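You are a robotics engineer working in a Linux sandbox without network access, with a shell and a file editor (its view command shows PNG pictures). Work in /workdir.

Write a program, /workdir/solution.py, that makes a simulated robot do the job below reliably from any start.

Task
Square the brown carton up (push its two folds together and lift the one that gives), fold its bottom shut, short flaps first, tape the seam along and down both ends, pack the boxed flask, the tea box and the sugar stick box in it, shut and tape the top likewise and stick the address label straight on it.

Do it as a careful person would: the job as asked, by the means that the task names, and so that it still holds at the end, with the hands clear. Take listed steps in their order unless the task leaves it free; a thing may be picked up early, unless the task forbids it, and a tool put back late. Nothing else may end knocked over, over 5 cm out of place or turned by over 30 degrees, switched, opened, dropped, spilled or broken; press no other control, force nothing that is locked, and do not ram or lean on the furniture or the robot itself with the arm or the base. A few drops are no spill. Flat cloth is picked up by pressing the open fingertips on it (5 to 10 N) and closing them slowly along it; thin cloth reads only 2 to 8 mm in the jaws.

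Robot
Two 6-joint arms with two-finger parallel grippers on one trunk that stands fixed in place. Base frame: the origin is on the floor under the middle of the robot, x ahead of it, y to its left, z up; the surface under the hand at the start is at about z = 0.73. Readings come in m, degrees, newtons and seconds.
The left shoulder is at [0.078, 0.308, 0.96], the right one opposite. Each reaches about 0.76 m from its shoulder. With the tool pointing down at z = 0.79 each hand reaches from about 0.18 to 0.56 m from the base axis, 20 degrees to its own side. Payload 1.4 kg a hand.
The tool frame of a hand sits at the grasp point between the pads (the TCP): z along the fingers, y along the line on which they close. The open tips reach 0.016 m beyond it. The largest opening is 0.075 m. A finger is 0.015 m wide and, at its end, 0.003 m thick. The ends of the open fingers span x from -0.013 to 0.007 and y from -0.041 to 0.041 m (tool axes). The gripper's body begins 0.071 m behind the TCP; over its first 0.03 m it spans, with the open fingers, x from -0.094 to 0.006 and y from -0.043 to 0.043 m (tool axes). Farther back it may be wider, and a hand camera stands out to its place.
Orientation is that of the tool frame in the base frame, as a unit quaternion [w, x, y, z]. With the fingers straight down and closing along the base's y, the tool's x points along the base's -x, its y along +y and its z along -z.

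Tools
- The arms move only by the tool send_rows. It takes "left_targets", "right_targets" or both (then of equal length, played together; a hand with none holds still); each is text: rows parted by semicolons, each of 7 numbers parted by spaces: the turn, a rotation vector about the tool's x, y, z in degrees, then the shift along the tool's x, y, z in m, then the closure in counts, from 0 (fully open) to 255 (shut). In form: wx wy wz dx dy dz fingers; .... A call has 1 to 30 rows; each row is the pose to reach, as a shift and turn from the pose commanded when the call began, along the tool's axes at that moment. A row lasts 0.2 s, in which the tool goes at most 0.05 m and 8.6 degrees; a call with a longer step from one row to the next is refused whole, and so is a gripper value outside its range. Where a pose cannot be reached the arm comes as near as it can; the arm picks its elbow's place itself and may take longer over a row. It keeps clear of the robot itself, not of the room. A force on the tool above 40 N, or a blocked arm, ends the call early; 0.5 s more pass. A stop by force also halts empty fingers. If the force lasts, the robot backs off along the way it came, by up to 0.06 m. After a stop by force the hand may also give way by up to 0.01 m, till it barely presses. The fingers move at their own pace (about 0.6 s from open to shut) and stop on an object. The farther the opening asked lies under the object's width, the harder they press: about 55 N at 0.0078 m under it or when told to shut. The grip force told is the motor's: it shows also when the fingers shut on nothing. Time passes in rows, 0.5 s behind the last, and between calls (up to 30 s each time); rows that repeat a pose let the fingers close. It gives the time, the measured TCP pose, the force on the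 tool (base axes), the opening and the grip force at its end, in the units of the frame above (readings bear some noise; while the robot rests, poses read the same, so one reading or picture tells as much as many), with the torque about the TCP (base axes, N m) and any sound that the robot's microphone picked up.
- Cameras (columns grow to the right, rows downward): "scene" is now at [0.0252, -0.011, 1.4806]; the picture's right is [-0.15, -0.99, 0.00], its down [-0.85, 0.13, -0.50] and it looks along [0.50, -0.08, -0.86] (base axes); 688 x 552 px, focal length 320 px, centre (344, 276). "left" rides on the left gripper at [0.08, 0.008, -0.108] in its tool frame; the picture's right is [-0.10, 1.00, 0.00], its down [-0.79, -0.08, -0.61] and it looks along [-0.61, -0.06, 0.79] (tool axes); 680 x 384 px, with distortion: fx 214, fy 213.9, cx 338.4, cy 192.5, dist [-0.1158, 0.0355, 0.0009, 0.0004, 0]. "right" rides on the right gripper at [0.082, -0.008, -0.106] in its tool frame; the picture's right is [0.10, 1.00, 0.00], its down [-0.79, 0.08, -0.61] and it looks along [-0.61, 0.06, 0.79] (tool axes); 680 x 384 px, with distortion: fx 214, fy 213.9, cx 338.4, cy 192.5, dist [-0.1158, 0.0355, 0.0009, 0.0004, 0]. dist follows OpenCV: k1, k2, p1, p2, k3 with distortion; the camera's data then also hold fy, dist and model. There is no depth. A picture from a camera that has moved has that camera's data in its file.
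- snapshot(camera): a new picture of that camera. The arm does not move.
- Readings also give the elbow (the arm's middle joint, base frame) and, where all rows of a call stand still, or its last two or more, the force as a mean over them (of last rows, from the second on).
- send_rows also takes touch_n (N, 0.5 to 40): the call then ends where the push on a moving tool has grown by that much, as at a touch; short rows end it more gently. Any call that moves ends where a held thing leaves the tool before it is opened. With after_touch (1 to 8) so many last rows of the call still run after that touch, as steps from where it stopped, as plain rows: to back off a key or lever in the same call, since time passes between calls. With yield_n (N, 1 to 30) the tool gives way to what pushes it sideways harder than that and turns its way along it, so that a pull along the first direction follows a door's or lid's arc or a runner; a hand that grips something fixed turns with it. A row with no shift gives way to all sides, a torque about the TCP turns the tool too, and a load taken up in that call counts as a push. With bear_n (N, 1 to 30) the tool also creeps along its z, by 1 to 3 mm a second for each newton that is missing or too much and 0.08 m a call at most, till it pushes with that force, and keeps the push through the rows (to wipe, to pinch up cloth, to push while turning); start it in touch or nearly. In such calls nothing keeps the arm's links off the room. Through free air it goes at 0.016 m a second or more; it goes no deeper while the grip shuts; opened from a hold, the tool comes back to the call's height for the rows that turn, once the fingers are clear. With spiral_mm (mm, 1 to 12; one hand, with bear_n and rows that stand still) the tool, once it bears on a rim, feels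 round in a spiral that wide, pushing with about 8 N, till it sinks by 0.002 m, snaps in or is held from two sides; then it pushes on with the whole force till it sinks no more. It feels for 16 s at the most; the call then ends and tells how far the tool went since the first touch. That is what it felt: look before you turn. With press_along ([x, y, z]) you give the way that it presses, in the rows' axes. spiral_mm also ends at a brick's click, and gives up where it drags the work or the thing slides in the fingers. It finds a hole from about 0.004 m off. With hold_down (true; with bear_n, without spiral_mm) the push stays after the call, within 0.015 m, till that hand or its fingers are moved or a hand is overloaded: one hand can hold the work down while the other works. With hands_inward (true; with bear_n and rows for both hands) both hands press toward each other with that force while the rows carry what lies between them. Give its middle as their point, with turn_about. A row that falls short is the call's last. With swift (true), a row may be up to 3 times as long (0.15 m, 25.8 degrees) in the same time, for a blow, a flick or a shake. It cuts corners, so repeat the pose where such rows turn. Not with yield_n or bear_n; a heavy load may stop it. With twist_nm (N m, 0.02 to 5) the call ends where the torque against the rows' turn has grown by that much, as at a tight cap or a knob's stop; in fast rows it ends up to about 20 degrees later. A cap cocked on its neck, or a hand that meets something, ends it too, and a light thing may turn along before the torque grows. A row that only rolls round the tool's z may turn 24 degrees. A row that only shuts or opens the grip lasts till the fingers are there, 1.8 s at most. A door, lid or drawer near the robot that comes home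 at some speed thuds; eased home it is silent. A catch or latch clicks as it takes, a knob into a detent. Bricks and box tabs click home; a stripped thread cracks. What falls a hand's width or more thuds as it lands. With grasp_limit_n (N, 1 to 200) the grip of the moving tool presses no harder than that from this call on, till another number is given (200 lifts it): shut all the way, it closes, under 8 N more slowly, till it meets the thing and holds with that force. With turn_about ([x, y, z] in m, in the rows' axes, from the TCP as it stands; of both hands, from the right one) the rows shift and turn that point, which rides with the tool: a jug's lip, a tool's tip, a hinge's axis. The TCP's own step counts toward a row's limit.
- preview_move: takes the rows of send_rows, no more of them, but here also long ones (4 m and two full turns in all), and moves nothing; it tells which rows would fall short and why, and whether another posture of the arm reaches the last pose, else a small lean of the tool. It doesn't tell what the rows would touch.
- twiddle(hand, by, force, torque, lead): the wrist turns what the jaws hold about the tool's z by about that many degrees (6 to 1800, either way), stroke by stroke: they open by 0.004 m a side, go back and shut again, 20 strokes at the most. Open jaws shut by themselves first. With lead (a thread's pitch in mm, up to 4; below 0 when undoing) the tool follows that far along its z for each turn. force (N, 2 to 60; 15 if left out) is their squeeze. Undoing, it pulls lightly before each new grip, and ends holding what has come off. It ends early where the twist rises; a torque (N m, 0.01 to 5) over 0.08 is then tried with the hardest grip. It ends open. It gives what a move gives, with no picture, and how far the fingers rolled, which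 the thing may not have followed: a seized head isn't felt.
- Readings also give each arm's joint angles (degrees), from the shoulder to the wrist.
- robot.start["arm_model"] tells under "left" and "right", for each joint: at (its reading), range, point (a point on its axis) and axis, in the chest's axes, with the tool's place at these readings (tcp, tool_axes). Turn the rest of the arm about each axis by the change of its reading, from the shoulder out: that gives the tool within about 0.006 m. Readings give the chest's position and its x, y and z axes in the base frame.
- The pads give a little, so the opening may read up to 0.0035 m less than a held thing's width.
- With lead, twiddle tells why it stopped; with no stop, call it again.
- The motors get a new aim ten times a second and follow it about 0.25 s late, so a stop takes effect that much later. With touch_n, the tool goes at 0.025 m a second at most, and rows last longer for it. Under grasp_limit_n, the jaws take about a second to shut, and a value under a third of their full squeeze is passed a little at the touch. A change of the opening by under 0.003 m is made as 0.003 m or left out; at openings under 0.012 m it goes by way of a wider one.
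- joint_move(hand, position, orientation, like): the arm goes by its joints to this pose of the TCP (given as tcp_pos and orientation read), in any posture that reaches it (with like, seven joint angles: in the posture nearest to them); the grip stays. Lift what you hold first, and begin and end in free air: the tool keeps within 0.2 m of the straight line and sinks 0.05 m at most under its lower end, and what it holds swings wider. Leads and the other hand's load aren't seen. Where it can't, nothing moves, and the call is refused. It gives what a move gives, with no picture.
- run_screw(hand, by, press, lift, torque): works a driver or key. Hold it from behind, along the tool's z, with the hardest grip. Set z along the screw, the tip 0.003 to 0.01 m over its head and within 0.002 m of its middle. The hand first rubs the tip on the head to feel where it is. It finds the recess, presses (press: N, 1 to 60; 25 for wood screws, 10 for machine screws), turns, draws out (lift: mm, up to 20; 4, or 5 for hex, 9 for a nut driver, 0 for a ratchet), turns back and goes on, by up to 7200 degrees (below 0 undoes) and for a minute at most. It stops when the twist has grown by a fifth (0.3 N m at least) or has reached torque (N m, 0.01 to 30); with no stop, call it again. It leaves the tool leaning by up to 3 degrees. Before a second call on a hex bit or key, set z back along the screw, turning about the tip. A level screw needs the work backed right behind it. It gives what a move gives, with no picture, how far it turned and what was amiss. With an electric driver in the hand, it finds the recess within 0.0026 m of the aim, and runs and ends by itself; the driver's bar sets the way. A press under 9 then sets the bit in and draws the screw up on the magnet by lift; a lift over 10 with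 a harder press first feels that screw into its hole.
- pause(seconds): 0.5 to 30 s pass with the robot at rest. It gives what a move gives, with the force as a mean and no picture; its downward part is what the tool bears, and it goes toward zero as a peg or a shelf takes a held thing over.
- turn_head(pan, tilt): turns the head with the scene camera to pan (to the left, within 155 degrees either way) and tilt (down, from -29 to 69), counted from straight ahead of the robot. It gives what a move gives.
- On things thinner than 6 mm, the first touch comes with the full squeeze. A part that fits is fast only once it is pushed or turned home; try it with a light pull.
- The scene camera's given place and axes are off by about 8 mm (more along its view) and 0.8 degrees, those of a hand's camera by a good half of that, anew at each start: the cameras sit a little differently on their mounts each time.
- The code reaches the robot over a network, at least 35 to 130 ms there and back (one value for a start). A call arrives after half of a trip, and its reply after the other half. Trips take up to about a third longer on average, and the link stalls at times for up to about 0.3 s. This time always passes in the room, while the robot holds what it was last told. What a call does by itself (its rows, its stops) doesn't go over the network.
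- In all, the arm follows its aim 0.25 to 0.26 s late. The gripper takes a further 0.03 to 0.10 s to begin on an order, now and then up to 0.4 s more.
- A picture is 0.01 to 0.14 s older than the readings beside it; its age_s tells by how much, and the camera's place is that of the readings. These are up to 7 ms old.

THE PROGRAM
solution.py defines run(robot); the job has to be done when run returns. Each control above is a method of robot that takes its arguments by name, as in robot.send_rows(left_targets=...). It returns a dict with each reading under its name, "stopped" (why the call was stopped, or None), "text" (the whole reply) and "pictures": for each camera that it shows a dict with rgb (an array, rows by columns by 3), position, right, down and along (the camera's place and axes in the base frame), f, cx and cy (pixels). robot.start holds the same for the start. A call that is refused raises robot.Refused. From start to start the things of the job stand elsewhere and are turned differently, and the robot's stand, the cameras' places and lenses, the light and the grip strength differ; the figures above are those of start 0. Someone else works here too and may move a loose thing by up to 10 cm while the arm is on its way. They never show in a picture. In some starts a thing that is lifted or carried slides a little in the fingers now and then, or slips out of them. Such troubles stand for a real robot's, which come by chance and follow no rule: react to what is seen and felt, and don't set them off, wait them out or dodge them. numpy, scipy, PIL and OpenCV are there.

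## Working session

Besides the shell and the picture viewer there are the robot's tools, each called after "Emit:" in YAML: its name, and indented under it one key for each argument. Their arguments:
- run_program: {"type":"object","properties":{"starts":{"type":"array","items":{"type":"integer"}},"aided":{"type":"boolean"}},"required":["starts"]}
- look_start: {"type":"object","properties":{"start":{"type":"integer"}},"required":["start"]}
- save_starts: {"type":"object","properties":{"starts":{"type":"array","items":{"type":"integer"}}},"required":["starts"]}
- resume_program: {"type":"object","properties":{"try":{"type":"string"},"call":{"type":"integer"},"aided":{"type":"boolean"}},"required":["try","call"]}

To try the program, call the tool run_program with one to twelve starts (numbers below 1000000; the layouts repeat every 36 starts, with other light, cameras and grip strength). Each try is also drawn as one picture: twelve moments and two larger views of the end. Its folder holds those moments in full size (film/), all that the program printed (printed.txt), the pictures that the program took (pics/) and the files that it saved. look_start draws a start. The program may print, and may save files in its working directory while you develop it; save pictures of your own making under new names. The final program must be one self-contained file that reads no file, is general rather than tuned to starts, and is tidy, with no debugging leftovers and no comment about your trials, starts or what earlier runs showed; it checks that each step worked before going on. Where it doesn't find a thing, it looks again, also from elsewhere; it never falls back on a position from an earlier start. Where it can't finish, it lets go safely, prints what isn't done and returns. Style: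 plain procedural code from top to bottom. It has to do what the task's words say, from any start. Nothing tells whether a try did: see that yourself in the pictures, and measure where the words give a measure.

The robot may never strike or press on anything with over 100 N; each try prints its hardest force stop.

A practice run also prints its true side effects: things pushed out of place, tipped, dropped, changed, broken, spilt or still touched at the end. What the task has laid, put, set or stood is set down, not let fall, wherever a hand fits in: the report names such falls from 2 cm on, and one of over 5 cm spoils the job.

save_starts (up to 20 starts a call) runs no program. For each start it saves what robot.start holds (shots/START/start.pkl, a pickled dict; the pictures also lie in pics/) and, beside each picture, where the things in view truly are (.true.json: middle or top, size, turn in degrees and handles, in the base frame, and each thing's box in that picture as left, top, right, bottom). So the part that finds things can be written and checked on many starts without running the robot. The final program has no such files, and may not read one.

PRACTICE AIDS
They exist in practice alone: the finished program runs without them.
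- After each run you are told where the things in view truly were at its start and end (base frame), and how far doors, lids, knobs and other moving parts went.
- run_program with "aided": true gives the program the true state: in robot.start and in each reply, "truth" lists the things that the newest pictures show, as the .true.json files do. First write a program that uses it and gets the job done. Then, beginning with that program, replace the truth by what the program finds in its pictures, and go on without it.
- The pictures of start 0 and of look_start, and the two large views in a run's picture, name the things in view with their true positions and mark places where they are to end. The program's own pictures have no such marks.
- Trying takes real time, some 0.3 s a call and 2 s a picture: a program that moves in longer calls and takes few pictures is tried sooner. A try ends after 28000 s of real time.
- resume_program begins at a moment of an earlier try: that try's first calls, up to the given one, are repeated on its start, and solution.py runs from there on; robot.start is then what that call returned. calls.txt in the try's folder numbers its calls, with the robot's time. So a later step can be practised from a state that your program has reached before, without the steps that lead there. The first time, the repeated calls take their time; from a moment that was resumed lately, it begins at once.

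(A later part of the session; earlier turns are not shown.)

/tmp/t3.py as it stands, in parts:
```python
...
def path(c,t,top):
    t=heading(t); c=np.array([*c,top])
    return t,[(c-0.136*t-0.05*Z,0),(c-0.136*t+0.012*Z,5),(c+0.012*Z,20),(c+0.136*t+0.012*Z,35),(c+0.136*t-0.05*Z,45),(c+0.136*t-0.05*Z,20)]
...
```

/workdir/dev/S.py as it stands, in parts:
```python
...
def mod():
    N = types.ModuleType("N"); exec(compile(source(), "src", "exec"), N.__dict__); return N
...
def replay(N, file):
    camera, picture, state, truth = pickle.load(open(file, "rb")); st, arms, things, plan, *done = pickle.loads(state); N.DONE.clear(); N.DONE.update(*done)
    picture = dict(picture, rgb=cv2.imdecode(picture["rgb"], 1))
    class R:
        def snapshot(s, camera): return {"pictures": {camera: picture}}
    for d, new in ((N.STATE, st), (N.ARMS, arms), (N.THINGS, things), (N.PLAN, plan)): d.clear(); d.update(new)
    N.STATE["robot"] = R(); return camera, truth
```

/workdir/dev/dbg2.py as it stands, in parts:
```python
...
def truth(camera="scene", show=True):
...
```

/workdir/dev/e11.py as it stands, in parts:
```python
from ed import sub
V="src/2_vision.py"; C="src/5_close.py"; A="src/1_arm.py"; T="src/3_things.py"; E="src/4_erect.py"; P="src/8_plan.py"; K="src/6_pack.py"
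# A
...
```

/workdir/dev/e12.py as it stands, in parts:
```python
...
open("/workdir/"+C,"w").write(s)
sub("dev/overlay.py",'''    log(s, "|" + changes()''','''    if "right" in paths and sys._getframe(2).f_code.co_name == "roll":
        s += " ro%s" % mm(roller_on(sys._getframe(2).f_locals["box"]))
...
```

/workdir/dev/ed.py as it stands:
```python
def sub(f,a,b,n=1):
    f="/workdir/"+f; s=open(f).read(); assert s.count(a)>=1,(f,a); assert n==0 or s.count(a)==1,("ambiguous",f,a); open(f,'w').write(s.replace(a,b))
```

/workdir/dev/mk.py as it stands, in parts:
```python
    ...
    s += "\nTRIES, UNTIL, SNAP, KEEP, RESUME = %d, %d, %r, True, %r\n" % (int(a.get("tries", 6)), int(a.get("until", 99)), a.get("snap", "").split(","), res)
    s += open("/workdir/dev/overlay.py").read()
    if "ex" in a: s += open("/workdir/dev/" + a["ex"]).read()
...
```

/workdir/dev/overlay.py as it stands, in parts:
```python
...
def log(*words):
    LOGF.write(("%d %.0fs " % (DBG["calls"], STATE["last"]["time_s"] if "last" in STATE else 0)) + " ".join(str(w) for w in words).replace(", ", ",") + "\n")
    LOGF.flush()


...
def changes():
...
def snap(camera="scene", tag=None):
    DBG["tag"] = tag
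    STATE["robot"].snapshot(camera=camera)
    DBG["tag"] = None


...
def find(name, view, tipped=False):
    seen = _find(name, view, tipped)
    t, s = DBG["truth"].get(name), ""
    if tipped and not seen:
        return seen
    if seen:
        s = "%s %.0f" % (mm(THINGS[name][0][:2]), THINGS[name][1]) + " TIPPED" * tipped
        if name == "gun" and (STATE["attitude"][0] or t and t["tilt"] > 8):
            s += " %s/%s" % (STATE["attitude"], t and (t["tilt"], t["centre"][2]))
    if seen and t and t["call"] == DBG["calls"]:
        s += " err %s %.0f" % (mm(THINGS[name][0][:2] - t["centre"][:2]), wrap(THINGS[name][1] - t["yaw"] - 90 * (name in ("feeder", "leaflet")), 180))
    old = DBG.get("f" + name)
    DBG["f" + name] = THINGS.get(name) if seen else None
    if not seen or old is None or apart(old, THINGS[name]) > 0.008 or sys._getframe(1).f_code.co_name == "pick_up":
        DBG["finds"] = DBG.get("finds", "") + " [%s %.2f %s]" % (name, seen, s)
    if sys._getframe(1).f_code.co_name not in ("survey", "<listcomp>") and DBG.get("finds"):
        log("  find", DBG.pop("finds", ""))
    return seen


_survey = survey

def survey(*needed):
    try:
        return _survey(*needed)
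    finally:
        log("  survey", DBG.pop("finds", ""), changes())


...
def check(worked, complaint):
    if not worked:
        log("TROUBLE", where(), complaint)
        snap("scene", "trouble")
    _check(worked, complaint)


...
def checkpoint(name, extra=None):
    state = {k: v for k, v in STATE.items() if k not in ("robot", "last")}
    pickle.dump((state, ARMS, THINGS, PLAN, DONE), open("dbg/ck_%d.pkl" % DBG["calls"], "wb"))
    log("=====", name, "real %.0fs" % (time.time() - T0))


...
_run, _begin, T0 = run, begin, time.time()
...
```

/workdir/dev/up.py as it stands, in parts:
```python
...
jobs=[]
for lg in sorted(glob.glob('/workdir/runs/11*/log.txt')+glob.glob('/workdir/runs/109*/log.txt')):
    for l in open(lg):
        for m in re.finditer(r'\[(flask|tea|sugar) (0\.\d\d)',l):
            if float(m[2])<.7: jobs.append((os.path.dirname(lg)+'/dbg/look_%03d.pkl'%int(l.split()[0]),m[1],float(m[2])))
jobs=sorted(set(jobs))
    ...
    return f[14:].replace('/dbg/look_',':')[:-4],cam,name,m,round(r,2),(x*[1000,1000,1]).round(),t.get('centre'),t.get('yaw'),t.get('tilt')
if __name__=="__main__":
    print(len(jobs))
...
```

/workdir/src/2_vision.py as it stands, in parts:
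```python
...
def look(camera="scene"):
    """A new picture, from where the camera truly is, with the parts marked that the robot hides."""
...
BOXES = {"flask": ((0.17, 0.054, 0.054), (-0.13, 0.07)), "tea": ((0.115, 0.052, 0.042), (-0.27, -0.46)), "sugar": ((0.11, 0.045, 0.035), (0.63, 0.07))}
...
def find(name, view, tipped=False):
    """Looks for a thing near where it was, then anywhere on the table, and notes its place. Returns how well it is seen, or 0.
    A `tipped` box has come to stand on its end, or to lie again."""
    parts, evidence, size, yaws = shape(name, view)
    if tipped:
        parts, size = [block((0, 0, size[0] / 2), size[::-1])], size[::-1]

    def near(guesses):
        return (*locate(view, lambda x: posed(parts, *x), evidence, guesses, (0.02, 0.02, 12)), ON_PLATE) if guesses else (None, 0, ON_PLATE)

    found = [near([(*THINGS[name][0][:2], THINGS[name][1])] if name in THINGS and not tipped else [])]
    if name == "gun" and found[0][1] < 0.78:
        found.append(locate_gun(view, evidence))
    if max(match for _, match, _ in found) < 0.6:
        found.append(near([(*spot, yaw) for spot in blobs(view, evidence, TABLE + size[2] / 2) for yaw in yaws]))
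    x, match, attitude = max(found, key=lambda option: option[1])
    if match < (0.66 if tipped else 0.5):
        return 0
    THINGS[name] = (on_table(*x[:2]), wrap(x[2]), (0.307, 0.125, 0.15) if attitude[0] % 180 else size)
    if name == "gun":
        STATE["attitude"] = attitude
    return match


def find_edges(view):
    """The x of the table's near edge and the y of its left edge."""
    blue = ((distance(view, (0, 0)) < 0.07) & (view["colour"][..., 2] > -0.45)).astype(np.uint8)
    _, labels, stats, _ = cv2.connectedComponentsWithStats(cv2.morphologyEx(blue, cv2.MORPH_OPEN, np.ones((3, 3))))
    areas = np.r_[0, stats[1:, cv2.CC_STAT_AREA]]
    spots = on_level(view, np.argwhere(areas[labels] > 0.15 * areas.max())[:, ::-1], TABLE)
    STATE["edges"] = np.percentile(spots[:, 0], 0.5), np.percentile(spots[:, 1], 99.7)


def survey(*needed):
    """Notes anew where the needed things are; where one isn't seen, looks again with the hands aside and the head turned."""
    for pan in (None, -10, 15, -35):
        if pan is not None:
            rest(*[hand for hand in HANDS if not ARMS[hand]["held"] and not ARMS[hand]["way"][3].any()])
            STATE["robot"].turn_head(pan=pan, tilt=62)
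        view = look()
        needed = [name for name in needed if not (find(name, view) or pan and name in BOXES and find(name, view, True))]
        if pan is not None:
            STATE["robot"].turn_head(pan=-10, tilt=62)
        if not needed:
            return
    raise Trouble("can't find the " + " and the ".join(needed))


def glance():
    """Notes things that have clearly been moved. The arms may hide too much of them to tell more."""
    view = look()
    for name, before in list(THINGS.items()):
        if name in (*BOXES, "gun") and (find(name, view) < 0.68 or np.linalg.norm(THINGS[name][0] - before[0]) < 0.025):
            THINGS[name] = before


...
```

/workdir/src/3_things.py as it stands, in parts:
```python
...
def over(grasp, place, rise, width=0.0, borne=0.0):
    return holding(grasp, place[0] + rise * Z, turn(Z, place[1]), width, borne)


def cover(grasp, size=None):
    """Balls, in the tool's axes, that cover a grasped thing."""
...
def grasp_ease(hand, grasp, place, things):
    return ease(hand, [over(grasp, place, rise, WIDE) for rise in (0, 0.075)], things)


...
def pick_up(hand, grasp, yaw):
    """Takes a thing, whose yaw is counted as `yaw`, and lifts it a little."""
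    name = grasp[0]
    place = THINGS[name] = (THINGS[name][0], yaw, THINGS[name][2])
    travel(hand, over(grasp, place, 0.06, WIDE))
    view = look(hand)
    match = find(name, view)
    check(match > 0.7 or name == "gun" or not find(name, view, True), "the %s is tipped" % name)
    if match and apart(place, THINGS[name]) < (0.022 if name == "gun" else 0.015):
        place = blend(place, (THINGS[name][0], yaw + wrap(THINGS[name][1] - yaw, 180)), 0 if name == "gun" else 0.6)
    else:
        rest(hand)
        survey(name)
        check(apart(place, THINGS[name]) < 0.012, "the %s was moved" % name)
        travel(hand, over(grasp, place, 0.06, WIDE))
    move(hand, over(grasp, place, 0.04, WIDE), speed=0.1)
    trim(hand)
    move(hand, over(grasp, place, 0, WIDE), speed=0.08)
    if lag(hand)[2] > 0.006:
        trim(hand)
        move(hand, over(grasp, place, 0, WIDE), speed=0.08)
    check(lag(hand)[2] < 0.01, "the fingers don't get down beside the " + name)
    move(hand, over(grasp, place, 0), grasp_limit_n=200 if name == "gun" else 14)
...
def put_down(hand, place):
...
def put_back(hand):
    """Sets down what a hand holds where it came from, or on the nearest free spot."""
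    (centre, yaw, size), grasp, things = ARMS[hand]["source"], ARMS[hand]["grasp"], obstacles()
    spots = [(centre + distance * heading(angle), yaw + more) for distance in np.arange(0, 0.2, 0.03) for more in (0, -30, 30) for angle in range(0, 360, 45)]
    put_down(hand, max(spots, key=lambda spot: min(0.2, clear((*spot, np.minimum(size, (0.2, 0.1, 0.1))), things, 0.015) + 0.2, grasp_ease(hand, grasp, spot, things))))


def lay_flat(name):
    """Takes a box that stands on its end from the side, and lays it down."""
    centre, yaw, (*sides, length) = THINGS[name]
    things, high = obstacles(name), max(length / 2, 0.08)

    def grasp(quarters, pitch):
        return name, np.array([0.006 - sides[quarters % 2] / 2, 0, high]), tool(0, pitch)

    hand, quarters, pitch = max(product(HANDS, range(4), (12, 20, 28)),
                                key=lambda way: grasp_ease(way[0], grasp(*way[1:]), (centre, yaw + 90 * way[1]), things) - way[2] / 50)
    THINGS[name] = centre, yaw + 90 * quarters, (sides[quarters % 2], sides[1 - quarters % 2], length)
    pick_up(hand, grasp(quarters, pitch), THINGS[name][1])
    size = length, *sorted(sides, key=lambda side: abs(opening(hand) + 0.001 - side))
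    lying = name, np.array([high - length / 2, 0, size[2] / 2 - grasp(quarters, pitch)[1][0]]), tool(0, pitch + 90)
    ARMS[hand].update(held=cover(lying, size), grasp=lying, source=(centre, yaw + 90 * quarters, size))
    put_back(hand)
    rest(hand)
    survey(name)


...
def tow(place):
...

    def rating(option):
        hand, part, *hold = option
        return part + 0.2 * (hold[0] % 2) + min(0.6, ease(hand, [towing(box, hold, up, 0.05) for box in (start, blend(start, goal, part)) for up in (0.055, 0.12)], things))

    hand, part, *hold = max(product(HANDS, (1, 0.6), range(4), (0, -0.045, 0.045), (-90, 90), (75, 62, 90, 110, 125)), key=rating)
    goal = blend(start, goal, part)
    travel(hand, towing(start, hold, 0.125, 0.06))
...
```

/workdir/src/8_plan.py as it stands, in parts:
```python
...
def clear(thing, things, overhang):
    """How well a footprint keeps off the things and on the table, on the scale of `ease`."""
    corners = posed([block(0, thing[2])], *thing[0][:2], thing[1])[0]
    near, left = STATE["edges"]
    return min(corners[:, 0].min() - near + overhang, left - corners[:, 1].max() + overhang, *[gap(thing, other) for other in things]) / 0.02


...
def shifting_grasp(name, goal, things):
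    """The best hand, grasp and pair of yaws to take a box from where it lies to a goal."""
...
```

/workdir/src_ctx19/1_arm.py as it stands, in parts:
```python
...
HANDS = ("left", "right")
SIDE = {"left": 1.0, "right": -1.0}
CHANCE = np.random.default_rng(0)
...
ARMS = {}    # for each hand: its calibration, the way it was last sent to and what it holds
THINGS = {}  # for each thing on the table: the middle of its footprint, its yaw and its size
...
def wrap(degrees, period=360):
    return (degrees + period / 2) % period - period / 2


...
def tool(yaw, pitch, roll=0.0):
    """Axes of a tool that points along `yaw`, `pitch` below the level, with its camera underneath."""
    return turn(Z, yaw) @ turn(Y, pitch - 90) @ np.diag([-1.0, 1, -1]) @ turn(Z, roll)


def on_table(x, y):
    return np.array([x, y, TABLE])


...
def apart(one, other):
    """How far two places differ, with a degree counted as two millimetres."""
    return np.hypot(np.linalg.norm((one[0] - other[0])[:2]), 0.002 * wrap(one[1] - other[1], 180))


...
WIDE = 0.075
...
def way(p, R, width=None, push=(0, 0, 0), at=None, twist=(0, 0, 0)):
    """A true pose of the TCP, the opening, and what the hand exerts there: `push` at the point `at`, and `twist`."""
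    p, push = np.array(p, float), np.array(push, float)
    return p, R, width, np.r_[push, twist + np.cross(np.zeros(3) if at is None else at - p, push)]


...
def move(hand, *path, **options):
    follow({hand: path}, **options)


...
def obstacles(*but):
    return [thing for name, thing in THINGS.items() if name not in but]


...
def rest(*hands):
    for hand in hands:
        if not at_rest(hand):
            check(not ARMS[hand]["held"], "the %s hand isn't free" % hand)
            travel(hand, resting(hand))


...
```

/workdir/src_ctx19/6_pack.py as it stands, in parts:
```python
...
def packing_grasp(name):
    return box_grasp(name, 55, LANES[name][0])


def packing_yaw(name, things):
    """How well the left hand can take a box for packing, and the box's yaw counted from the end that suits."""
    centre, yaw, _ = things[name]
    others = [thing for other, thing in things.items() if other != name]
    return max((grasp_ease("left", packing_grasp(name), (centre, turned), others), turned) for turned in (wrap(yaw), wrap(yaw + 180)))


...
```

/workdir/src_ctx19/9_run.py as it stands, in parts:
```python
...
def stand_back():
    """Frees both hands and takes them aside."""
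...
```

Emit:
run_program:
  starts: [11,38,45]
  aided: true

```text
start 11: the program ran to its end; ended at 234 s after 124 calls; force stops 0; side effects: wp sugar was dropped, not set down; sugar stick box was let fall 9 cm into its place; picture: runs/117_start11/film.png
truly, at the start (base frame, m): boxed flask middle [0.258, 0.119, 0.757], turned -94.0 degrees; brown carton inside top [0.381, -0.093, 0.818], turned -95.0 degrees; tea box middle [0.413, 0.252, 0.751], turned -170.0 degrees; sugar stick box middle [0.381, 0.102, 0.747], turned -4.0 degrees; address label middle [0.55, 0.119, 0.805], turned -78.0 degrees; brown carton back bottom flap middle [0.316, -0.258, 0.742], turned to 0.0 degrees (shut 90.0, open 0.0); brown carton back wall middle [0.409, -0.266, 0.742], turned to 178.0 degrees (shut 90.0, open 0.0); brown carton front bottom flap middle [0.332, -0.088, 0.732], turned to 0.0 degrees (shut 90.0, open 0.0); brown carton left bottom flap middle [0.339, -0.054, 0.739], turned to 0.0 degrees (shut 90.0, open 0.0); brown carton left wall middle [0.428, -0.062, 0.739], turned to 2.0 degrees (shut 90.0, open 0.0); brown carton back top flap middle [0.503, -0.275, 0.742], turned to 0.0 degrees (shut 90.0, open 0.0); brown carton front top flap middle [0.518, -0.106, 0.732], turned to 0.0 degrees (shut 90.0, open 0.0); brown carton left top flap middle [0.518, -0.071, 0.739], turned to 0.0 degrees (shut 90.0, open 0.0); label feeder middle [0.575, 0.124, 0.767], turned -78.0 degrees; leaflet middle [0.722, -0.221, 0.863], turned -75.0 degrees
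truly, at the end (base frame, m): brown carton middle [0.425, -0.097, 0.732], turned -95.0 degrees; boxed flask middle [0.549, 0.305, 0.757], turned -65.0 degrees; brown carton inside top [0.381, -0.093, 0.818], turned -95.0 degrees; tea box middle [0.428, 0.249, 0.787], turned 0.0 degrees; sugar stick box middle [0.222, 0.277, 0.752], turned -62.0 degrees; address label middle [0.55, 0.119, 0.805], turned -78.0 degrees; brown carton right bottom flap middle [0.316, -0.293, 0.735], turned to -0.0 degrees (shut 90.0, open 0.0); brown carton back bottom flap middle [0.316, -0.258, 0.742], turned to 0.0 degrees (shut 90.0, open 0.0); red tape gun middle [0.524, -0.567, 0.759], turned 9.0 degrees
truly, parts that move: brown carton back bottom flap turns from 90 (shut) to 0 (open) degrees: 0 at the start, 0 to 0 on the way, 0 at the end; brown carton back wall turns from 90 (shut) to 0 (open) degrees: 178 at the start, 178 to 178 on the way, 178 at the end; brown carton front bottom flap turns from 90 (shut) to 0 (open) degrees: 0 at the start, 0 to 0 on the way, 0 at the end; brown carton left bottom flap turns from 90 (shut) to 0 (open) degrees: 0 at the start, 0 to 0 on the way, 0 at the end; brown carton left wall turns from 90 (shut) to 0 (open) degrees: 2 at the start, 2 to 2 on the way, 2 at the end; brown carton back top flap turns from 90 (shut) to 0 (open) degrees: 0 at the start, 0 to 0 on the way, 0 at the end; brown carton front top flap turns from 90 (shut) to 0 (open) degrees: 0 at the start, 0 to 0 on the way, 0 at the end; brown carton left top flap turns from 90 (shut) to 0 (open) degrees: 0 at the start, 0 to 0 on the way, 0 at the end

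start 38: the program ran to its end; ended at 114 s after 72 calls; force stops 0; side effects: none; picture: runs/117_start38/film.png
truly, at the start (base frame, m): boxed flask middle [0.399, 0.099, 0.757], turned 90.0 degrees; brown carton inside top [0.493, -0.215, 0.818], turned -90.0 degrees; tea box middle [0.518, 0.171, 0.751], turned 33.0 degrees; sugar stick box middle [0.548, -0.028, 0.747], turned 0.0 degrees; address label middle [0.663, 0.06, 0.805], turned -90.0 degrees; brown carton left bottom flap middle [0.448, -0.18, 0.739], turned to 0.0 degrees (shut 90.0, open 0.0); brown carton front bottom flap middle [0.444, -0.215, 0.732], turned to 0.0 degrees (shut 90.0, open 0.0); brown carton left wall middle [0.538, -0.18, 0.739], turned to 2.0 degrees (shut 90.0, open 0.0); brown carton back bottom flap middle [0.444, -0.385, 0.742], turned to 0.0 degrees (shut 90.0, open 0.0); brown carton back wall middle [0.538, -0.385, 0.742], turned to 178.0 degrees (shut 90.0, open 0.0); brown carton left top flap middle [0.628, -0.18, 0.739], turned to 0.0 degrees (shut 90.0, open 0.0)
truly, at the end (base frame, m): brown carton middle [0.538, -0.215, 0.732], turned -90.0 degrees; boxed flask middle [0.596, 0.28, 0.757], turned 131.0 degrees; brown carton inside top [0.493, -0.215, 0.818], turned -90.0 degrees; tea box middle [0.492, 0.178, 0.751], turned -1.0 degrees; sugar stick box middle [0.436, 0.268, 0.747], turned 11.0 degrees; address label middle [0.663, 0.06, 0.805], turned -90.0 degrees; brown carton right bottom flap middle [0.448, -0.42, 0.735], turned to -0.0 degrees (shut 90.0, open 0.0); brown carton back bottom flap middle [0.444, -0.385, 0.742], turned to 0.0 degrees (shut 90.0, open 0.0)
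truly, parts that move: brown carton left bottom flap turns from 90 (shut) to 0 (open) degrees: 0 at the start, 0 to 0 on the way, 0 at the end; brown carton front bottom flap turns from 90 (shut) to 0 (open) degrees: 0 at the start, 0 to 0 on the way, 0 at the end; brown carton left wall turns from 90 (shut) to 0 (open) degrees: 2 at the start, 2 to 2 on the way, 2 at the end; brown carton back bottom flap turns from 90 (shut) to 0 (open) degrees: 0 at the start, 0 to 0 on the way, 0 at the end; brown carton back wall turns from 90 (shut) to 0 (open) degrees: 178 at the start, 178 to 178 on the way, 178 at the end; brown carton left top flap turns from 90 (shut) to 0 (open) degrees: 0 at the start, 0 to 0 on the way, 0 at the end; brown carton front top flap turns from 90 (shut) to 0 (open) degrees: 0 at the start, 0 to 0 on the way, 0 at the end; brown carton back top flap turns from 90 (shut) to 0 (open) degrees: 0 at the start, 0 to 0 on the way, 0 at the end

start 45: the program ran to its end; ended at 68 s after 40 calls; force stops 0; side effects: wp flask was dropped, not set down; boxed flask was let fall 7 cm into its place; picture: runs/117_start45/film.png
truly, at the start (base frame, m): boxed flask middle [0.378, 0.195, 0.757], turned -90.0 degrees; brown carton inside top [0.487, -0.056, 0.818], turned -95.0 degrees; tea box middle [0.504, 0.3, 0.751], turned 173.0 degrees; sugar stick box middle [0.498, 0.122, 0.747], turned 0.0 degrees; address label middle [0.613, 0.21, 0.805], turned -90.0 degrees; brown carton front bottom flap middle [0.438, -0.051, 0.732], turned to 0.0 degrees (shut 90.0, open 0.0); brown carton left bottom flap middle [0.445, -0.016, 0.739], turned to 0.0 degrees (shut 90.0, open 0.0); brown carton back bottom flap middle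 [0.422, -0.22, 0.742], turned to 0.0 degrees (shut 90.0, open 0.0); brown carton left wall middle [0.535, -0.025, 0.739], turned to 2.0 degrees (shut 90.0, open 0.0); brown carton back wall middle [0.516, -0.229, 0.742], turned to 178.0 degrees (shut 90.0, open 0.0); label feeder middle [0.639, 0.21, 0.767], turned -90.0 degrees; brown carton left top flap middle [0.624, -0.033, 0.739], turned to 0.0 degrees (shut 90.0, open 0.0); brown carton back top flap middle [0.609, -0.238, 0.742], turned to 0.0 degrees (shut 90.0, open 0.0)
truly, at the end (base frame, m): boxed flask middle [0.378, 0.194, 0.757], turned -93.0 degrees; brown carton inside top [0.487, -0.056, 0.818], turned -95.0 degrees; tea box middle [0.504, 0.3, 0.751], turned 173.0 degrees; sugar stick box middle [0.498, 0.122, 0.747], turned 0.0 degrees; address label middle [0.613, 0.21, 0.805], turned -90.0 degrees; brown carton left bottom flap middle [0.445, -0.016, 0.739], turned to 0.0 degrees (shut 90.0, open 0.0); label feeder middle [0.639, 0.21, 0.767], turned -90.0 degrees; brown carton front bottom flap middle [0.438, -0.051, 0.732], turned to 0.0 degrees (shut 90.0, open 0.0); brown carton left wall middle [0.535, -0.025, 0.739], turned to 2.0 degrees (shut 90.0, open 0.0); brown carton left top flap middle [0.624, -0.033, 0.739], turned to 0.0 degrees (shut 90.0, open 0.0); brown carton front top flap middle [0.625, -0.069, 0.732], turned to 0.0 degrees (shut 90.0, open 0.0); brown carton back bottom flap middle [0.422, -0.22, 0.742], turned to 0.0 degrees (shut 90.0, open 0.0); red tape gun middle [0.542, -0.501, 0.759], turned 10.0 degrees
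truly, parts that move: brown carton front bottom flap turns from 90 (shut) to 0 (open) degrees: 0 at the start, 0 to 0 on the way, 0 at the end; brown carton left bottom flap turns from 90 (shut) to 0 (open) degrees: 0 at the start, 0 to 0 on the way, 0 at the end; brown carton back bottom flap turns from 90 (shut) to 0 (open) degrees: 0 at the start, 0 to 0 on the way, 0 at the end; brown carton left wall turns from 90 (shut) to 0 (open) degrees: 2 at the start, 2 to 2 on the way, 2 at the end; brown carton back wall turns from 90 (shut) to 0 (open) degrees: 178 at the start, 178 to 178 on the way, 178 at the end; brown carton left top flap turns from 90 (shut) to 0 (open) degrees: 0 at the start, 0 to 0 on the way, 0 at the end; brown carton back top flap turns from 90 (shut) to 0 (open) degrees: 0 at the start, 0 to 0 on the way, 0 at the end; brown carton front top flap turns from 90 (shut) to 0 (open) degrees: 0 at the start, 0 to 0 on the way, 0 at the end
pped in row 1 (left hand): the held thing left the tool; the commanded pose is now the measured one
```

```bash
cd /workdir && for s in 11 38 45; do echo "## $s"; sed -n '/===== drill/,$p' runs/117_start$s/log.txt | grep -v "plan\|:10[45][0-9] |" | cut -d' ' -f1,3- | cut -c1-210 | head -75; done; tail -3 runs/117_start45/log.txt | cut -c1-300
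```

```text
## 11
62 ===== drill tea real 102s
62   ease 0.18523100341616328
63 pick_up:1041T |L[434,258,828] e[0,0,2] r1 F[2,0,0] o74.9 |  
64   find  [tea 0.87 [410,252] 10 err [-3,0] 0]
68 pick_up:1065 |L[431,258,834] e[-2,1,-7] r1 F[2,0,-1] o51.2 | tea=[412,252,819,-170,1]  
69   find  [flask 0.67 [550,306] -65 err [1,1] -0]
70 put_down:1075T |L[431,244,883] e[1,0,-2] r0 F[1,-1,-2] o51.2 | tea=[432,248,866,-144,89]  
71   find  [flask 0.00 ]
72 put_down:1079 |L[429,246,830] e[0,2,5] r1 F[-1,-1,2] o51.2 | tea=[431,249,814,-79,90]  
73 put_down:1083 |L[427,246,808] e[-2,2,2] r0 F[1,-1,0] o51.2 | tea=[429,250,792,-140,89]  
74 put_down:1087 |L[428,245,811] e[-1,1,1] r0 F[1,-1,-4] o74.9 | tea=[428,249,787,-54,90]  
75 put_down:1088 |L[427,245,880] e[-2,1,0] r0 F[0,1,-2] o74.9 | tea=[428,249,787,0,90]  
76 experiment:2674T |L[200,560,1021] e[0,0,1] r0 F[0,0,-1] o74.9 |  
77 TROUBLE FORCED 
78   survey  [tea 0.74 [455,268] 34 err [27,19] 34] [flask 0.76 [550,306] -66 err [1,1] -1] 
79 pick_up:1041T |L[268,292,822] e[1,2,1] r1 F[4,3,0] o74.9 | sugar=[329,238,747,-67,0]  
80   find  [sugar 0.80 [329,238] -66 err [-1,1] 1]
81 pick_up:1048T |L[201,558,1020] e[1,-2,0] r0 F[-1,-3,-2] o74.9 | sugar=[335,233,747,-66,0]  
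82   survey  
82 TROUBLE pick_up:1050 the sugar was moved
83 TROUBLE drill the sugar was moved
84   survey  
85 pick_up:1041T |L[325,264,822] e[2,3,1] r0 F[3,2,0] o74.9 |  
86   find  [sugar 0.84 [338,232] -67 err [3,-1] -1]
90 pick_up:1065 |L[323,258,833] e[-2,-2,-3] r1 F[1,1,-4] o44.6 | sugar=[331,231,818,-65,1]  
91   find  [tea 0.79 [453,266] 30 err [25,17] 30]
92 put_down:1075T |L[265,290,873] e[0,0,0] r0 F[1,0,1] o25.7 | sugar=[222,277,752,-62,90]  STOP stopped in row 3 (left hand): the held thing left the tool; the commanded pose is now the measured one
93 TROUBLE drill stopped in row 3 (left hand): the held thing left the tool; the commanded pose is now the measured one
94 let_go:1126 |L[246,325,935] e[0,-3,0] r0 F[0,-2,0] o40.6 |  
96 stand_back:2345T |L[200,557,1019] e[0,-3,-1] r1 F[-1,-4,-3] o74.6 |  
97   survey  [tea 0.73 [458,269] 37 err [30,20] 37] [sugar 0.78 [222,281] 120 err [0,4] 2] 
100 pick_up:1041T |R[237,253,823] e[0,-2,2] r1 F[-1,-2,0] o74.9 |  
101   find  [sugar 0.59 [217,287] 116 err [-5,10] -2]
101   find  [sugar 0.78 [234,259] 30 TIPPED err [12,-18] -88]
101 TROUBLE pick_up:1044 the sugar is tipped
102 TROUBLE drill the sugar is tipped
103 let_go:1126 |R[258,217,882] e[1,1,-4] r0 F[2,3,0] o74.9 |  
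104 stand_back:2345T |R[202,-563,1020] e[2,-3,0] r0 F[1,0,0] o74.9 |  
108   survey  [sugar 0.00 ] [sugar 0.51 [189,277] 30 err [-33,0] -88] 
110 pick_up:1041T |R[199,263,874] e[2,1,4] r1 F[0,0,0] o74.9 |  
111   find  [sugar 0.00 ]
113 pick_up:1048T |R[201,-562,1019] e[1,-2,-1] r0 F[0,1,-1] o74.9 |  
114   survey  [sugar 0.50 [189,277] 114 err [-33,0] -4] 
116 pick_up:1051T |R[198,263,873] e[1,1,3] r1 F[-1,-3,2] o74.9 |  
117 SHORT pick_up:1052 right row 2 (row 2: the arm would meet the robot's body; short by 0.013 m and 0.0 degrees)
118 SHORT pick_up:1054 right row 1 (row 1: the arm would meet the robot's body; short by 0.014 m and 0.0 degrees)
119 SHORT pick_up:1057 right row 1 (row 1: the arm would meet the robot's body; short by 0.014 m and 0.0 degrees)
119 TROUBLE pick_up:1058 the fingers don't get down beside the sugar
120 TROUBLE drill the fingers don't get down beside the sugar
121 let_go:1126 |R[222,210,908] e[-5,-3,4] r2 F[1,0,-1] o74.9 |  
124 stand_back:2345T |R[201,-560,1020] e[1,0,0] r0 F[0,-2,0] o74.9 |  
124 ===== drill flask real 206s
124   ease -0.42748296252420825
124 ===== drill sugar real 206s
124   ease -0.330448814486943
124 END real 206s
## 38
72 ===== drill tea real 102s
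72   ease -4.065020711600309
72 ===== drill flask real 102s
72   ease -1.1620669516229327
72 ===== drill sugar real 102s
72   ease -0.42647611065111307
72 END real 102s
## 45
39 68s put_down:1075T |L[375,196,854] e[0,0,0] r0 F[1,-1,1] o30.5 |  STOP stopped in row 1 (left hand): the held thing left the tool; the commanded pose is now the measured one
40 68s Traceback [('run',2641),('experiment',2658),('prepare',2305),('put_down',1075),('travel',411),('move',303),('follow',2479),('follow',2465),('follow',265)] Trouble('stopped in row 1 (left hand): the held thing left the tool; the commanded pose is now the measured one')
40 68s END real 60s
```

```bash
cd /workdir && cat > /tmp/e6.py <<'EOF'
import sys
sys.path.insert(0,'/workdir/dev')
from ed import sub
sub("src/3_things.py", '''    match = find(name, view)
    check(match > 0.7 or name == "gun" or not find(name, view, True), "the %s is tipped" % name)
    if match and apart(''', '''    if find(name, view) and apart(''')
sub("src/3_things.py", '''        rest(hand)
        survey(name)
        check(apart(place''', '''        rest(hand)
        check(name == "gun" or not has_tipped(name, view), "the %s has tipped" % name)
        survey(name)
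        check(apart(place''')
sub("src/2_vision.py", '''def glance():''', '''def has_tipped(name, close_view):
    """Whether the scene camera and a hand's picture agree that a box has tipped; if so, that is noted."""
    before, spots = THINGS[name], []
    for view in (look(), close_view):
        THINGS[name] = before
        if find(name, view, True):
            spots.append(THINGS[name][0])
    if len(spots) == 2 and np.linalg.norm(spots[0] - spots[1]) < 0.012:
        return True
    THINGS[name] = before
    return False


def glance():''')
sub("src/2_vision.py", "(0.66 if tipped else 0.5)", "(0.62 if tipped else 0.5)")
sub("src/3_things.py", '''    hand, quarters, pitch = max(product(HANDS, range(4), (12, 20, 28)),
                                key=lambda way: grasp_ease(way[0], grasp(*way[1:]), (centre, yaw + 90 * way[1]), things) - way[2] / 50)
''', '''    def rating(option):
        hand, quarters, pitch = option
        return grasp_ease(hand, grasp(quarters, pitch), (centre, yaw + 90 * quarters), things) - pitch / 50 + 3 * SIDE[hand] * centre[1]

    hand, quarters, pitch = max(product(HANDS, range(4), (12, 20, 28)), key=rating)
''')
EOF
python3 /tmp/e6.py; cat > dev/x7.py <<'EOF'


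def experiment(robot):
    """practice only: stands each box on its end, to exercise the recovery"""
    try:
        _run(robot)
    except Done:
        pass
    for name in ("tea", "flask", "sugar"):
        checkpoint("drill " + name)
        try:
            survey(*BOXES)
            length, width, height = THINGS[name][2]
            high = max(length / 2, 0.08)
            g = name, np.array([high - length / 2, 0, height - 0.006]), tool(0, 105)
            spots = [(on_table(x, y), yaw, THINGS[name][2]) for x in np.arange(0.3, 0.48, 0.03) for y in np.arange(0.1, 0.42, 0.04) for yaw in (-40, -20, 0, 20)]
            goal = max(spots, key=lambda s: min(grasp_ease("left", g, s, obstacles(name)), clear(s, obstacles(name), 0.02)))
            _, hand, grasp, yaw, goal_yaw = shifting_grasp(name, goal, THINGS)
            pick_up(hand, grasp, yaw)
            put_down(hand, (goal[0], goal_yaw))
            rest(*HANDS)
            survey(name)
            pick_up("left", g, goal[1] + wrap(THINGS[name][1] - goal[1], 180))
            s = name, np.array([0.006 - height / 2, 0, high]), tool(0, 15)
            centre = ARMS["left"]["source"][0]
            ARMS["left"].update(grasp=s, held=cover(s, (height, width, 2 * high)), source=(centre + CHANCE.uniform(0.03, 0.12) * X, CHANCE.uniform(-40, 20), (height, width, length)))
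            put_back("left")
            rest("left")
            snap("scene", "forced")
            log("TROUBLE FORCED", changes())
        except (Trouble, robot.Refused) as e:
            log("TROUBLE drill", e)
            stand_back()
        THINGS.pop(name, None)
        for _ in range(4):
            try:
                survey(name)
                if THINGS[name][2][2] > 0.1:
                    lay_flat(name)
                pick_up("left", packing_grasp(name), packing_yaw(name, THINGS)[1])
                put_back("left")
                rest("left")
                log("TROUBLE none, recovered")
                break
            except (Trouble, robot.Refused) as e:
                log("TROUBLE drill", e)
                stand_back()
EOF
python3 dev/mk.py tries=5 until=0 ex=x7.py
```

```text
(no output)
```

Emit:
run_program:
  starts: [38,51]
  aided: true

```text
start 38: the program ran to its end; ended at 348 s after 207 calls; force stops 0; side effects: none; picture: runs/118_start38/film.png
truly, at the start (base frame, m): boxed flask middle [0.399, 0.099, 0.757], turned 90.0 degrees; brown carton inside top [0.493, -0.215, 0.818], turned -90.0 degrees; tea box middle [0.518, 0.171, 0.751], turned 33.0 degrees; sugar stick box middle [0.548, -0.028, 0.747], turned 0.0 degrees; address label middle [0.663, 0.06, 0.805], turned -90.0 degrees; brown carton left bottom flap middle [0.448, -0.18, 0.739], turned to 0.0 degrees (shut 90.0, open 0.0); brown carton front bottom flap middle [0.444, -0.215, 0.732], turned to 0.0 degrees (shut 90.0, open 0.0); brown carton left wall middle [0.538, -0.18, 0.739], turned to 2.0 degrees (shut 90.0, open 0.0); brown carton back bottom flap middle [0.444, -0.385, 0.742], turned to 0.0 degrees (shut 90.0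, open 0.0); brown carton back wall middle [0.538, -0.385, 0.742], turned to 178.0 degrees (shut 90.0, open 0.0); brown carton left top flap middle [0.628, -0.18, 0.739], turned to 0.0 degrees (shut 90.0, open 0.0)
truly, at the end (base frame, m): brown carton middle [0.538, -0.215, 0.732], turned -90.0 degrees; boxed flask middle [0.438, 0.08, 0.757], turned 36.0 degrees; brown carton inside top [0.493, -0.215, 0.818], turned -90.0 degrees; tea box middle [0.502, 0.252, 0.756], turned -97.0 degrees; sugar stick box middle [0.546, -0.03, 0.747], turned 1.0 degrees; address label middle [0.663, 0.06, 0.805], turned -90.0 degrees; brown carton right bottom flap middle [0.448, -0.42, 0.735], turned to -0.0 degrees (shut 90.0, open 0.0); brown carton back bottom flap middle [0.444, -0.385, 0.742], turned to 0.0 degrees (shut 90.0, open 0.0)
truly, parts that move: brown carton left bottom flap turns from 90 (shut) to 0 (open) degrees: 0 at the start, 0 to 0 on the way, 0 at the end; brown carton front bottom flap turns from 90 (shut) to 0 (open) degrees: 0 at the start, 0 to 0 on the way, 0 at the end; brown carton left wall turns from 90 (shut) to 0 (open) degrees: 2 at the start, 2 to 2 on the way, 2 at the end; brown carton back bottom flap turns from 90 (shut) to 0 (open) degrees: 0 at the start, 0 to 0 on the way, 0 at the end; brown carton back wall turns from 90 (shut) to 0 (open) degrees: 178 at the start, 178 to 178 on the way, 178 at the end; brown carton left top flap turns from 90 (shut) to 0 (open) degrees: 0 at the start, 0 to 0 on the way, 0 at the end; brown carton front top flap turns from 90 (shut) to 0 (open) degrees: 0 at the start, 0 to 0 on the way, 0 at the end; brown carton back top flap turns from 90 (shut) to 0 (open) degrees: 0 at the start, 0 to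 0 on the way, 0 at the end

start 51: the program ran to its end; ended at 403 s after 255 calls; force stops 2, the hardest at 94 N; side effects: none; picture: runs/118_start51/film.png
truly, at the start (base frame, m): brown carton middle [0.449, -0.279, 0.732], turned -81.0 degrees; boxed flask middle [0.358, 0.031, 0.757], turned -94.0 degrees; brown carton inside top [0.405, -0.286, 0.818], turned -81.0 degrees; tea box middle [0.484, 0.11, 0.751], turned -26.0 degrees; sugar stick box middle [0.523, -0.069, 0.747], turned 8.0 degrees; address label middle [0.62, 0.083, 0.805], turned -96.0 degrees; brown carton left bottom flap middle [0.355, -0.258, 0.739], turned to 0.0 degrees (shut 90.0, open 0.0); brown carton front bottom flap middle [0.357, -0.293, 0.732], turned to 0.0 degrees (shut 90.0, open 0.0); brown carton left wall middle [0.444, -0.244, 0.739], turned to 2.0 degrees (shut 90.0, open 0.0); brown carton back bottom flap middle [0.382, -0.461, 0.742], turned to 0.0 degrees (shut 90.0, open 0.0); brown carton back wall middle [0.475, -0.447, 0.742], turned to 178.0 degrees (shut 90.0, open 0.0); brown carton left top flap middle [0.533, -0.231, 0.739], turned to 0.0 degrees (shut 90.0, open 0.0); brown carton front top flap middle [0.542, -0.265, 0.732], turned to 0.0 degrees (shut 90.0, open 0.0); brown carton back top flap middle [0.568, -0.433, 0.742], turned to 0.0 degrees (shut 90.0, open 0.0)
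truly, at the end (base frame, m): boxed flask middle [0.409, 0.01, 0.757], turned -118.0 degrees; brown carton inside top [0.405, -0.286, 0.818], turned -81.0 degrees; tea box middle [0.405, 0.221, 0.751], turned -54.0 degrees; sugar stick box middle [0.468, 0.302, 0.747], turned -60.0 degrees; address label middle [0.62, 0.083, 0.805], turned -96.0 degrees; brown carton back bottom flap middle [0.382, -0.461, 0.742], turned to 0.0 degrees (shut 90.0, open 0.0); brown carton right bottom flap middle [0.391, -0.495, 0.735], turned to -0.0 degrees (shut 90.0, open 0.0); brown carton back wall middle [0.475, -0.447, 0.742], turned to 178.0 degrees (shut 90.0, open 0.0); brown carton front bottom flap middle [0.357, -0.293, 0.732], turned to 0.0 degrees (shut 90.0, open 0.0); brown carton left bottom flap middle [0.355, -0.258, 0.739], turned to 0.0 degrees (shut 90.0, open 0.0)
truly, parts that move: brown carton left bottom flap turns from 90 (shut) to 0 (open) degrees: 0 at the start, 0 to 0 on the way, 0 at the end; brown carton front bottom flap turns from 90 (shut) to 0 (open) degrees: 0 at the start, 0 to 0 on the way, 0 at the end; brown carton left wall turns from 90 (shut) to 0 (open) degrees: 2 at the start, 2 to 2 on the way, 2 at the end; brown carton back bottom flap turns from 90 (shut) to 0 (open) degrees: 0 at the start, 0 to 0 on the way, 0 at the end; brown carton back wall turns from 90 (shut) to 0 (open) degrees: 178 at the start, 178 to 178 on the way, 178 at the end; brown carton left top flap turns from 90 (shut) to 0 (open) degrees: 0 at the start, 0 to 0 on the way, 0 at the end; brown carton front top flap turns from 90 (shut) to 0 (open) degrees: 0 at the start, 0 to 0 on the way, 0 at the end; brown carton back top flap turns from 90 (shut) to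 0 (open) degrees: 0 at the start, 0 to 0 on the way, 0 at the end
```

```bash
cd /workdir && for s in 38 51; do echo "## $s"; sed -n '/===== drill/,$p' runs/118_start$s/log.txt | grep "TROUBLE\|STOP\|SHORT\|TIPPED\|=====\|survey" | cut -d' ' -f1,3- | cut -c1-190 | head -70; done
```

```text
## 38
30 ===== drill tea real 42s
31   survey  
46   survey  [tea 0.82 [419,264] 21 err [-2,1] 1] 
61 TROUBLE FORCED 
62   survey  [tea 0.73 [528,277] 25 err [25,17] -83] 
66   find  [tea 0.73 [500,262] 19 TIPPED err [-3,2] -89]
66   find  [tea 0.87 [503,260] 26 TIPPED err [0,0] -82]
66 TROUBLE pick_up:1060 the tea has tipped
67 TROUBLE drill the tea has tipped
68   survey  [tea 0.76 [500,262] 22 err [-3,2] -86] 
83   survey  [tea 0.75 [499,256] -97 err [-2,0] -0] 
97 TROUBLE none,recovered
97 ===== drill flask real 139s
98   survey  
113   survey  [flask 0.75 [415,142] 1 err [-2,1] 1] 
128 TROUBLE FORCED 
129   survey  [flask 0.57 [552,156] 7 err [52,14] -76] 
133   find  [flask 0.74 [498,142] -7 TIPPED err [-2,0] -89]
134   survey  [flask 0.56 [552,155] 7 err [52,13] -75] 
138 TROUBLE pick_up:1070 the fingers don't get down beside the flask
139 TROUBLE drill the fingers don't get down beside the flask
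142   survey  [flask 0.51 [561,156] 6 err [53,13] 29] 
146   find  [flask 0.77 [507,144] 66 TIPPED err [-2,0] 88]
147   survey  [flask 0.50 [560,155] 6 err [51,11] 28] 
151 TROUBLE pick_up:1070 the fingers don't get down beside the flask
152 TROUBLE drill the fingers don't get down beside the flask
155   survey  [flask 0.56 [566,166] 27 err [51,21] -30] 
159   find  [flask 0.76 [513,145] 55 TIPPED err [-2,0] -2]
160   survey  [flask 0.55 [564,167] 27 err [49,22] -30] 
164 TROUBLE pick_up:1070 the fingers don't get down beside the flask
165 TROUBLE drill the fingers don't get down beside the flask
168   survey  [flask 0.58 [571,158] 21 err [53,12] -33] 
172   find  [flask 0.78 [516,146] 49 TIPPED err [-2,0] -4]
173   survey  [flask 0.56 [569,167] 27 err [51,21] -26] 
173 TROUBLE pick_up:1062 the flask was moved
174 TROUBLE drill the flask was moved
174 ===== drill sugar real 263s
175   survey  [tea 0.73 [500,253] 83 err [-2,1] -0] 
184 TROUBLE put_down:1089 something lies where the sugar is to go
185 TROUBLE drill something lies where the sugar is to go
193   survey  
207 TROUBLE none,recovered
## 51
30 ===== drill tea real 40s
31   survey  
46   survey  [tea 0.74 [366,221] 1 err [0,2] 0] 
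61 TROUBLE FORCED 
62   survey  [tea 0.62 [425,239] 31 err [21,16] 7] 
66   find  [tea 0.77 [404,224] 126 TIPPED err [0,1] -78]
66   find  [tea 0.78 [402,222] 144 TIPPED err [-2,-1] -60]
66 TROUBLE pick_up:1060 the tea has tipped
67 TROUBLE drill the tea has tipped
68   survey  [tea 0.77 [404,224] 126 err [0,1] -78] 
72   find  [tea 0.64 [430,241] 31 TIPPED err [26,18] 7]
73   survey  [tea 0.76 [404,224] -55 err [0,1] -79] 
87   survey  
101 TROUBLE none,recovered
101 ===== drill flask real 137s
102   survey  
117   survey  [flask 0.83 [390,99] 21 err [-1,1] 1] 
122   survey  [flask 0.83 [390,99] 21 err [-1,1] 1] 
136 TROUBLE FORCED 
137   survey  [flask 0.64 [477,111] 11 err [55,16] -79] 
141   find  [flask 0.74 [422,97] 4 TIPPED err [0,2] -85]
142   survey  [flask 0.60 [479,112] 11 err [57,17] -78] 
144 pick_up:1064 |L[505,115,839] e[0,0,0] r0 F[0,2,3] o75.1 | flask=[421,94,815,-178,91]  STOP stopped in row 2 (left hand): the force on the tool passed its limit at 40 N (the readings are 
145 TROUBLE drill stopped in row 2 (left hand): the force on the tool passed its limit at 40 N (the readings are from after the stop); the commanded pose is now the measured one
149   survey  
153   find  [flask 0.74 [422,98] 6 TIPPED err [0,4] -81]
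154   survey  [flask 0.62 [479,111] 10 err [57,17] -77] 
158 TROUBLE pick_up:1070 the fingers don't get down beside the flask
159 TROUBLE drill the fingers don't get down beside the flask
162   survey  
166   find  [flask 0.78 [421,99] 9 TIPPED err [-1,3] 7]
167   survey  [flask 0.64 [480,112] 11 err [58,16] 9] 
171 TROUBLE pick_up:1070 the fingers don't get down beside the flask
172 TROUBLE drill the fingers don't get down beside the flask
175   survey  [flask 0.68 [477,114] 15 err [55,18] 7] 
179   find  [flask 0.83 [421,96] 10 TIPPED err [-1,1] 1]
180   survey  [flask 0.66 [475,114] 16 err [53,19] 7] 
184 pick_up:1069 |L[509,103,836] e[0,0,0] r0 F[1,0,3] o75.1 | flask=[428,89,814,24,90]  STOP stopped in row 2 (left hand): the force on the tool passed its limit at 94 N (the readings are fr
185 TROUBLE drill stopped in row 2 (left hand): the force on the tool passed its limit at 94 N (the readings are from after the stop); the commanded pose is now the measured one
188 ===== drill sugar real 267s
189   survey  [flask 0.67 [482,108] 15 err [54,18] 5] 
204   survey  [sugar 0.79 [451,302] -40 err [0,2] 0] 
219 TROUBLE FORCED 
220   survey  [sugar 0.73 [587,328] 38 err [33,24] -33] 
224   find  [sugar 0.78 [556,307] 148 TIPPED err [2,3] 77]
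224   find  [sugar 0.82 [557,306] -24 TIPPED err [3,2] 85]
224 TROUBLE pick_up:1060 the sugar has tipped
225 TROUBLE drill the sugar has tipped
226   survey  [sugar 0.77 [555,307] -30 err [1,3] 79] 
241   survey  [sugar 0.78 [472,302] -60 err [1,2] -0] 
255 TROUBLE none,recovered
```

```bash
cd /workdir && cat > /tmp/e7.py <<'EOF'
import sys,re
sys.path.insert(0,'/workdir/dev')
from ed import sub
s=open('/workdir/src/2_vision.py').read()
a=s.index('def has_tipped'); b=s.index('def glance')
s=s[:a]+s[b:]
s=s.replace('''def find_edges(view):''','''def find_either_way(name, view, close_view):
    """Like `find`, but a box is taken to have tipped if that suits the picture much better, or if a hand's picture agrees on it."""
    match = find(name, view)
    if name not in BOXES or match > 0.7 and not close_view or not all(map(at_rest, HANDS)):
        return match
    before = dict(THINGS)
    close = close_view and find(name, close_view, True) and THINGS[name]
    THINGS.update(before)
    rival = find(name, view, True)
    if rival > match + 0.08 or rival and close and np.linalg.norm(close[0] - THINGS[name][0]) < 0.012:
        return rival
    THINGS.update(before)
    return match


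def find_edges(view):''')
open('/workdir/src/2_vision.py','w').write(s)
sub("src/2_vision.py","def survey(*needed):","def survey(*needed, close_view=None):")
sub("src/2_vision.py","if not (find(name, view) or pan and name in BOXES and find(name, view, True))]","if not find_either_way(name, view, close_view)]")
sub("src/3_things.py",'''        check(name == "gun" or not has_tipped(name, view), "the %s has tipped" % name)
        survey(name)
        check(apart(place, THINGS[name]) < 0.012, ''','''        survey(name, close_view=view)
        check(apart(place, THINGS[name]) < 0.012 and THINGS[name][2] == place[2], ''')
sub("dev/overlay.py","""def survey(*needed):
    try:
        return _survey(*needed)""","""def survey(*needed, **k):
    try:
        return _survey(*needed, **k)""")
sub("dev/overlay.py",'("survey", "<listcomp>")','("survey", "<listcomp>", "find_either_way")')
EOF
python3 /tmp/e7.py; sed -n '/^def pick_up/,/^def vacant/p' src/3_things.py; cd dev; export OMP_NUM_THREADS=1 OPENBLAS_NUM_THREADS=1; cat > up2.py <<'EOF'
"""false tipped boxes in saved survey looks"""
import sys,glob,os,re; sys.path.insert(0,'/workdir/dev')
from S import *
from multiprocessing import Pool
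N=mod()
jobs=[]
for lg in sorted(glob.glob('/workdir/runs/11[0-6]*/log.txt')+glob.glob('/workdir/runs/109*/log.txt')):
    for l in open(lg):
        if '  survey' in l: jobs.append(os.path.dirname(lg)+'/dbg/look_%03d.pkl'%int(l.split()[0]))
def one(f):
    try: cam,truth=replay(N,f)
    except Exception: return []
    if cam!='scene' or not all(map(N.at_rest,N.HANDS)): return []
    view=N.look(cam); out=[]
    for name in N.BOXES:
        if name in N.DONE or name not in truth: continue
        m=N.find(name,view); r=N.find(name,view,True) if m<.72 else 0
        out.append((f[14:].replace('/dbg/look_',':')[:-4],name,round(m,2),round(r,2),truth[name]['tilt']))
    return out
if __name__=="__main__":
    res=[r for o in Pool(2).map(one,jobs) for r in o]; print(len(res),sum(r[2]<.7 for r in res))
    for r in res:
        if r[3]>r[2]-.03: print(*r)
EOF
time python3 up2.py
```

```text
def pick_up(hand, grasp, yaw):
    """Takes a thing, whose yaw is counted as `yaw`, and lifts it a little."""
    name = grasp[0]
    place = THINGS[name] = (THINGS[name][0], yaw, THINGS[name][2])
    travel(hand, over(grasp, place, 0.06, WIDE))
    view = look(hand)
    if find(name, view) and apart(place, THINGS[name]) < (0.022 if name == "gun" else 0.015):
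        place = blend(place, (THINGS[name][0], yaw + wrap(THINGS[name][1] - yaw, 180)), 0 if name == "gun" else 0.6)
    else:
        rest(hand)
        survey(name, close_view=view)
        check(apart(place, THINGS[name]) < 0.012 and THINGS[name][2] == place[2], "the %s was moved" % name)
        travel(hand, over(grasp, place, 0.06, WIDE))
    move(hand, over(grasp, place, 0.04, WIDE), speed=0.1)
    trim(hand)
    move(hand, over(grasp, place, 0, WIDE), speed=0.08)
    if lag(hand)[2] > 0.006:
        trim(hand)
        move(hand, over(grasp, place, 0, WIDE), speed=0.08)
    check(lag(hand)[2] < 0.01, "the fingers don't get down beside the " + name)
    move(hand, over(grasp, place, 0), grasp_limit_n=200 if name == "gun" else 14)
    check(opening(hand) > 0.015, "the %s isn't in the jaws" % name)
    length, width, height = THINGS.pop(name)[2]
    if name in BOXES and abs(opening(hand) + 0.001 - height) < abs(opening(hand) + 0.001 - width):
        width, height = height, width
    ARMS[hand].update(held=cover(grasp, (length, width, height)), grasp=grasp, source=(*place[:2], (length, width, height)))
    move(hand, over(grasp, place, 0.01, borne=1), hovering(hand, place), speed=0.08)
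    glance()


def vacant(place, size):
2888 321
109_start6:297 sugar 0.71 0.72 0
109_start6:317 sugar 0.71 0.74 0
109_start6:337 sugar 0.69 0.72 0
116_start11:308 tea 0.61 0.7 90
116_start11:312 tea 0.6 0.7 90
116_start11:322 tea 0.6 0.71 90
116_start11:326 tea 0.6 0.72 90
116_start11:336 tea 0.61 0.71 90
116_start11:340 tea 0.59 0.68 90
116_start11:350 tea 0.61 0.7 90
116_start11:354 tea 0.6 0.7 90
real	1m1.842s
user	1m47.504s
sys	0m5.511s
```

```bash
cd /workdir && cat > /tmp/e8.py <<'EOF'
import sys,re
sys.path.insert(0,'/workdir/dev')
from ed import sub
sub("src/3_things.py","move(hand, over(grasp, place, 0.04, WIDE), speed=0.1)","move(hand, over(grasp, place, 0.04, WIDE), speed=0.06)")
sub("src/3_things.py","move(hand, over(grasp, place, 0, WIDE), speed=0.08)","move(hand, over(grasp, place, 0, WIDE), speed=0.06)",0)
sub("dev/x7.py",'("tea", "flask", "sugar")','("flask", "tea")')
EOF
python3 /tmp/e8.py; python3 dev/mk.py tries=5 until=0 ex=x7.py
```

```text
(no output)
```

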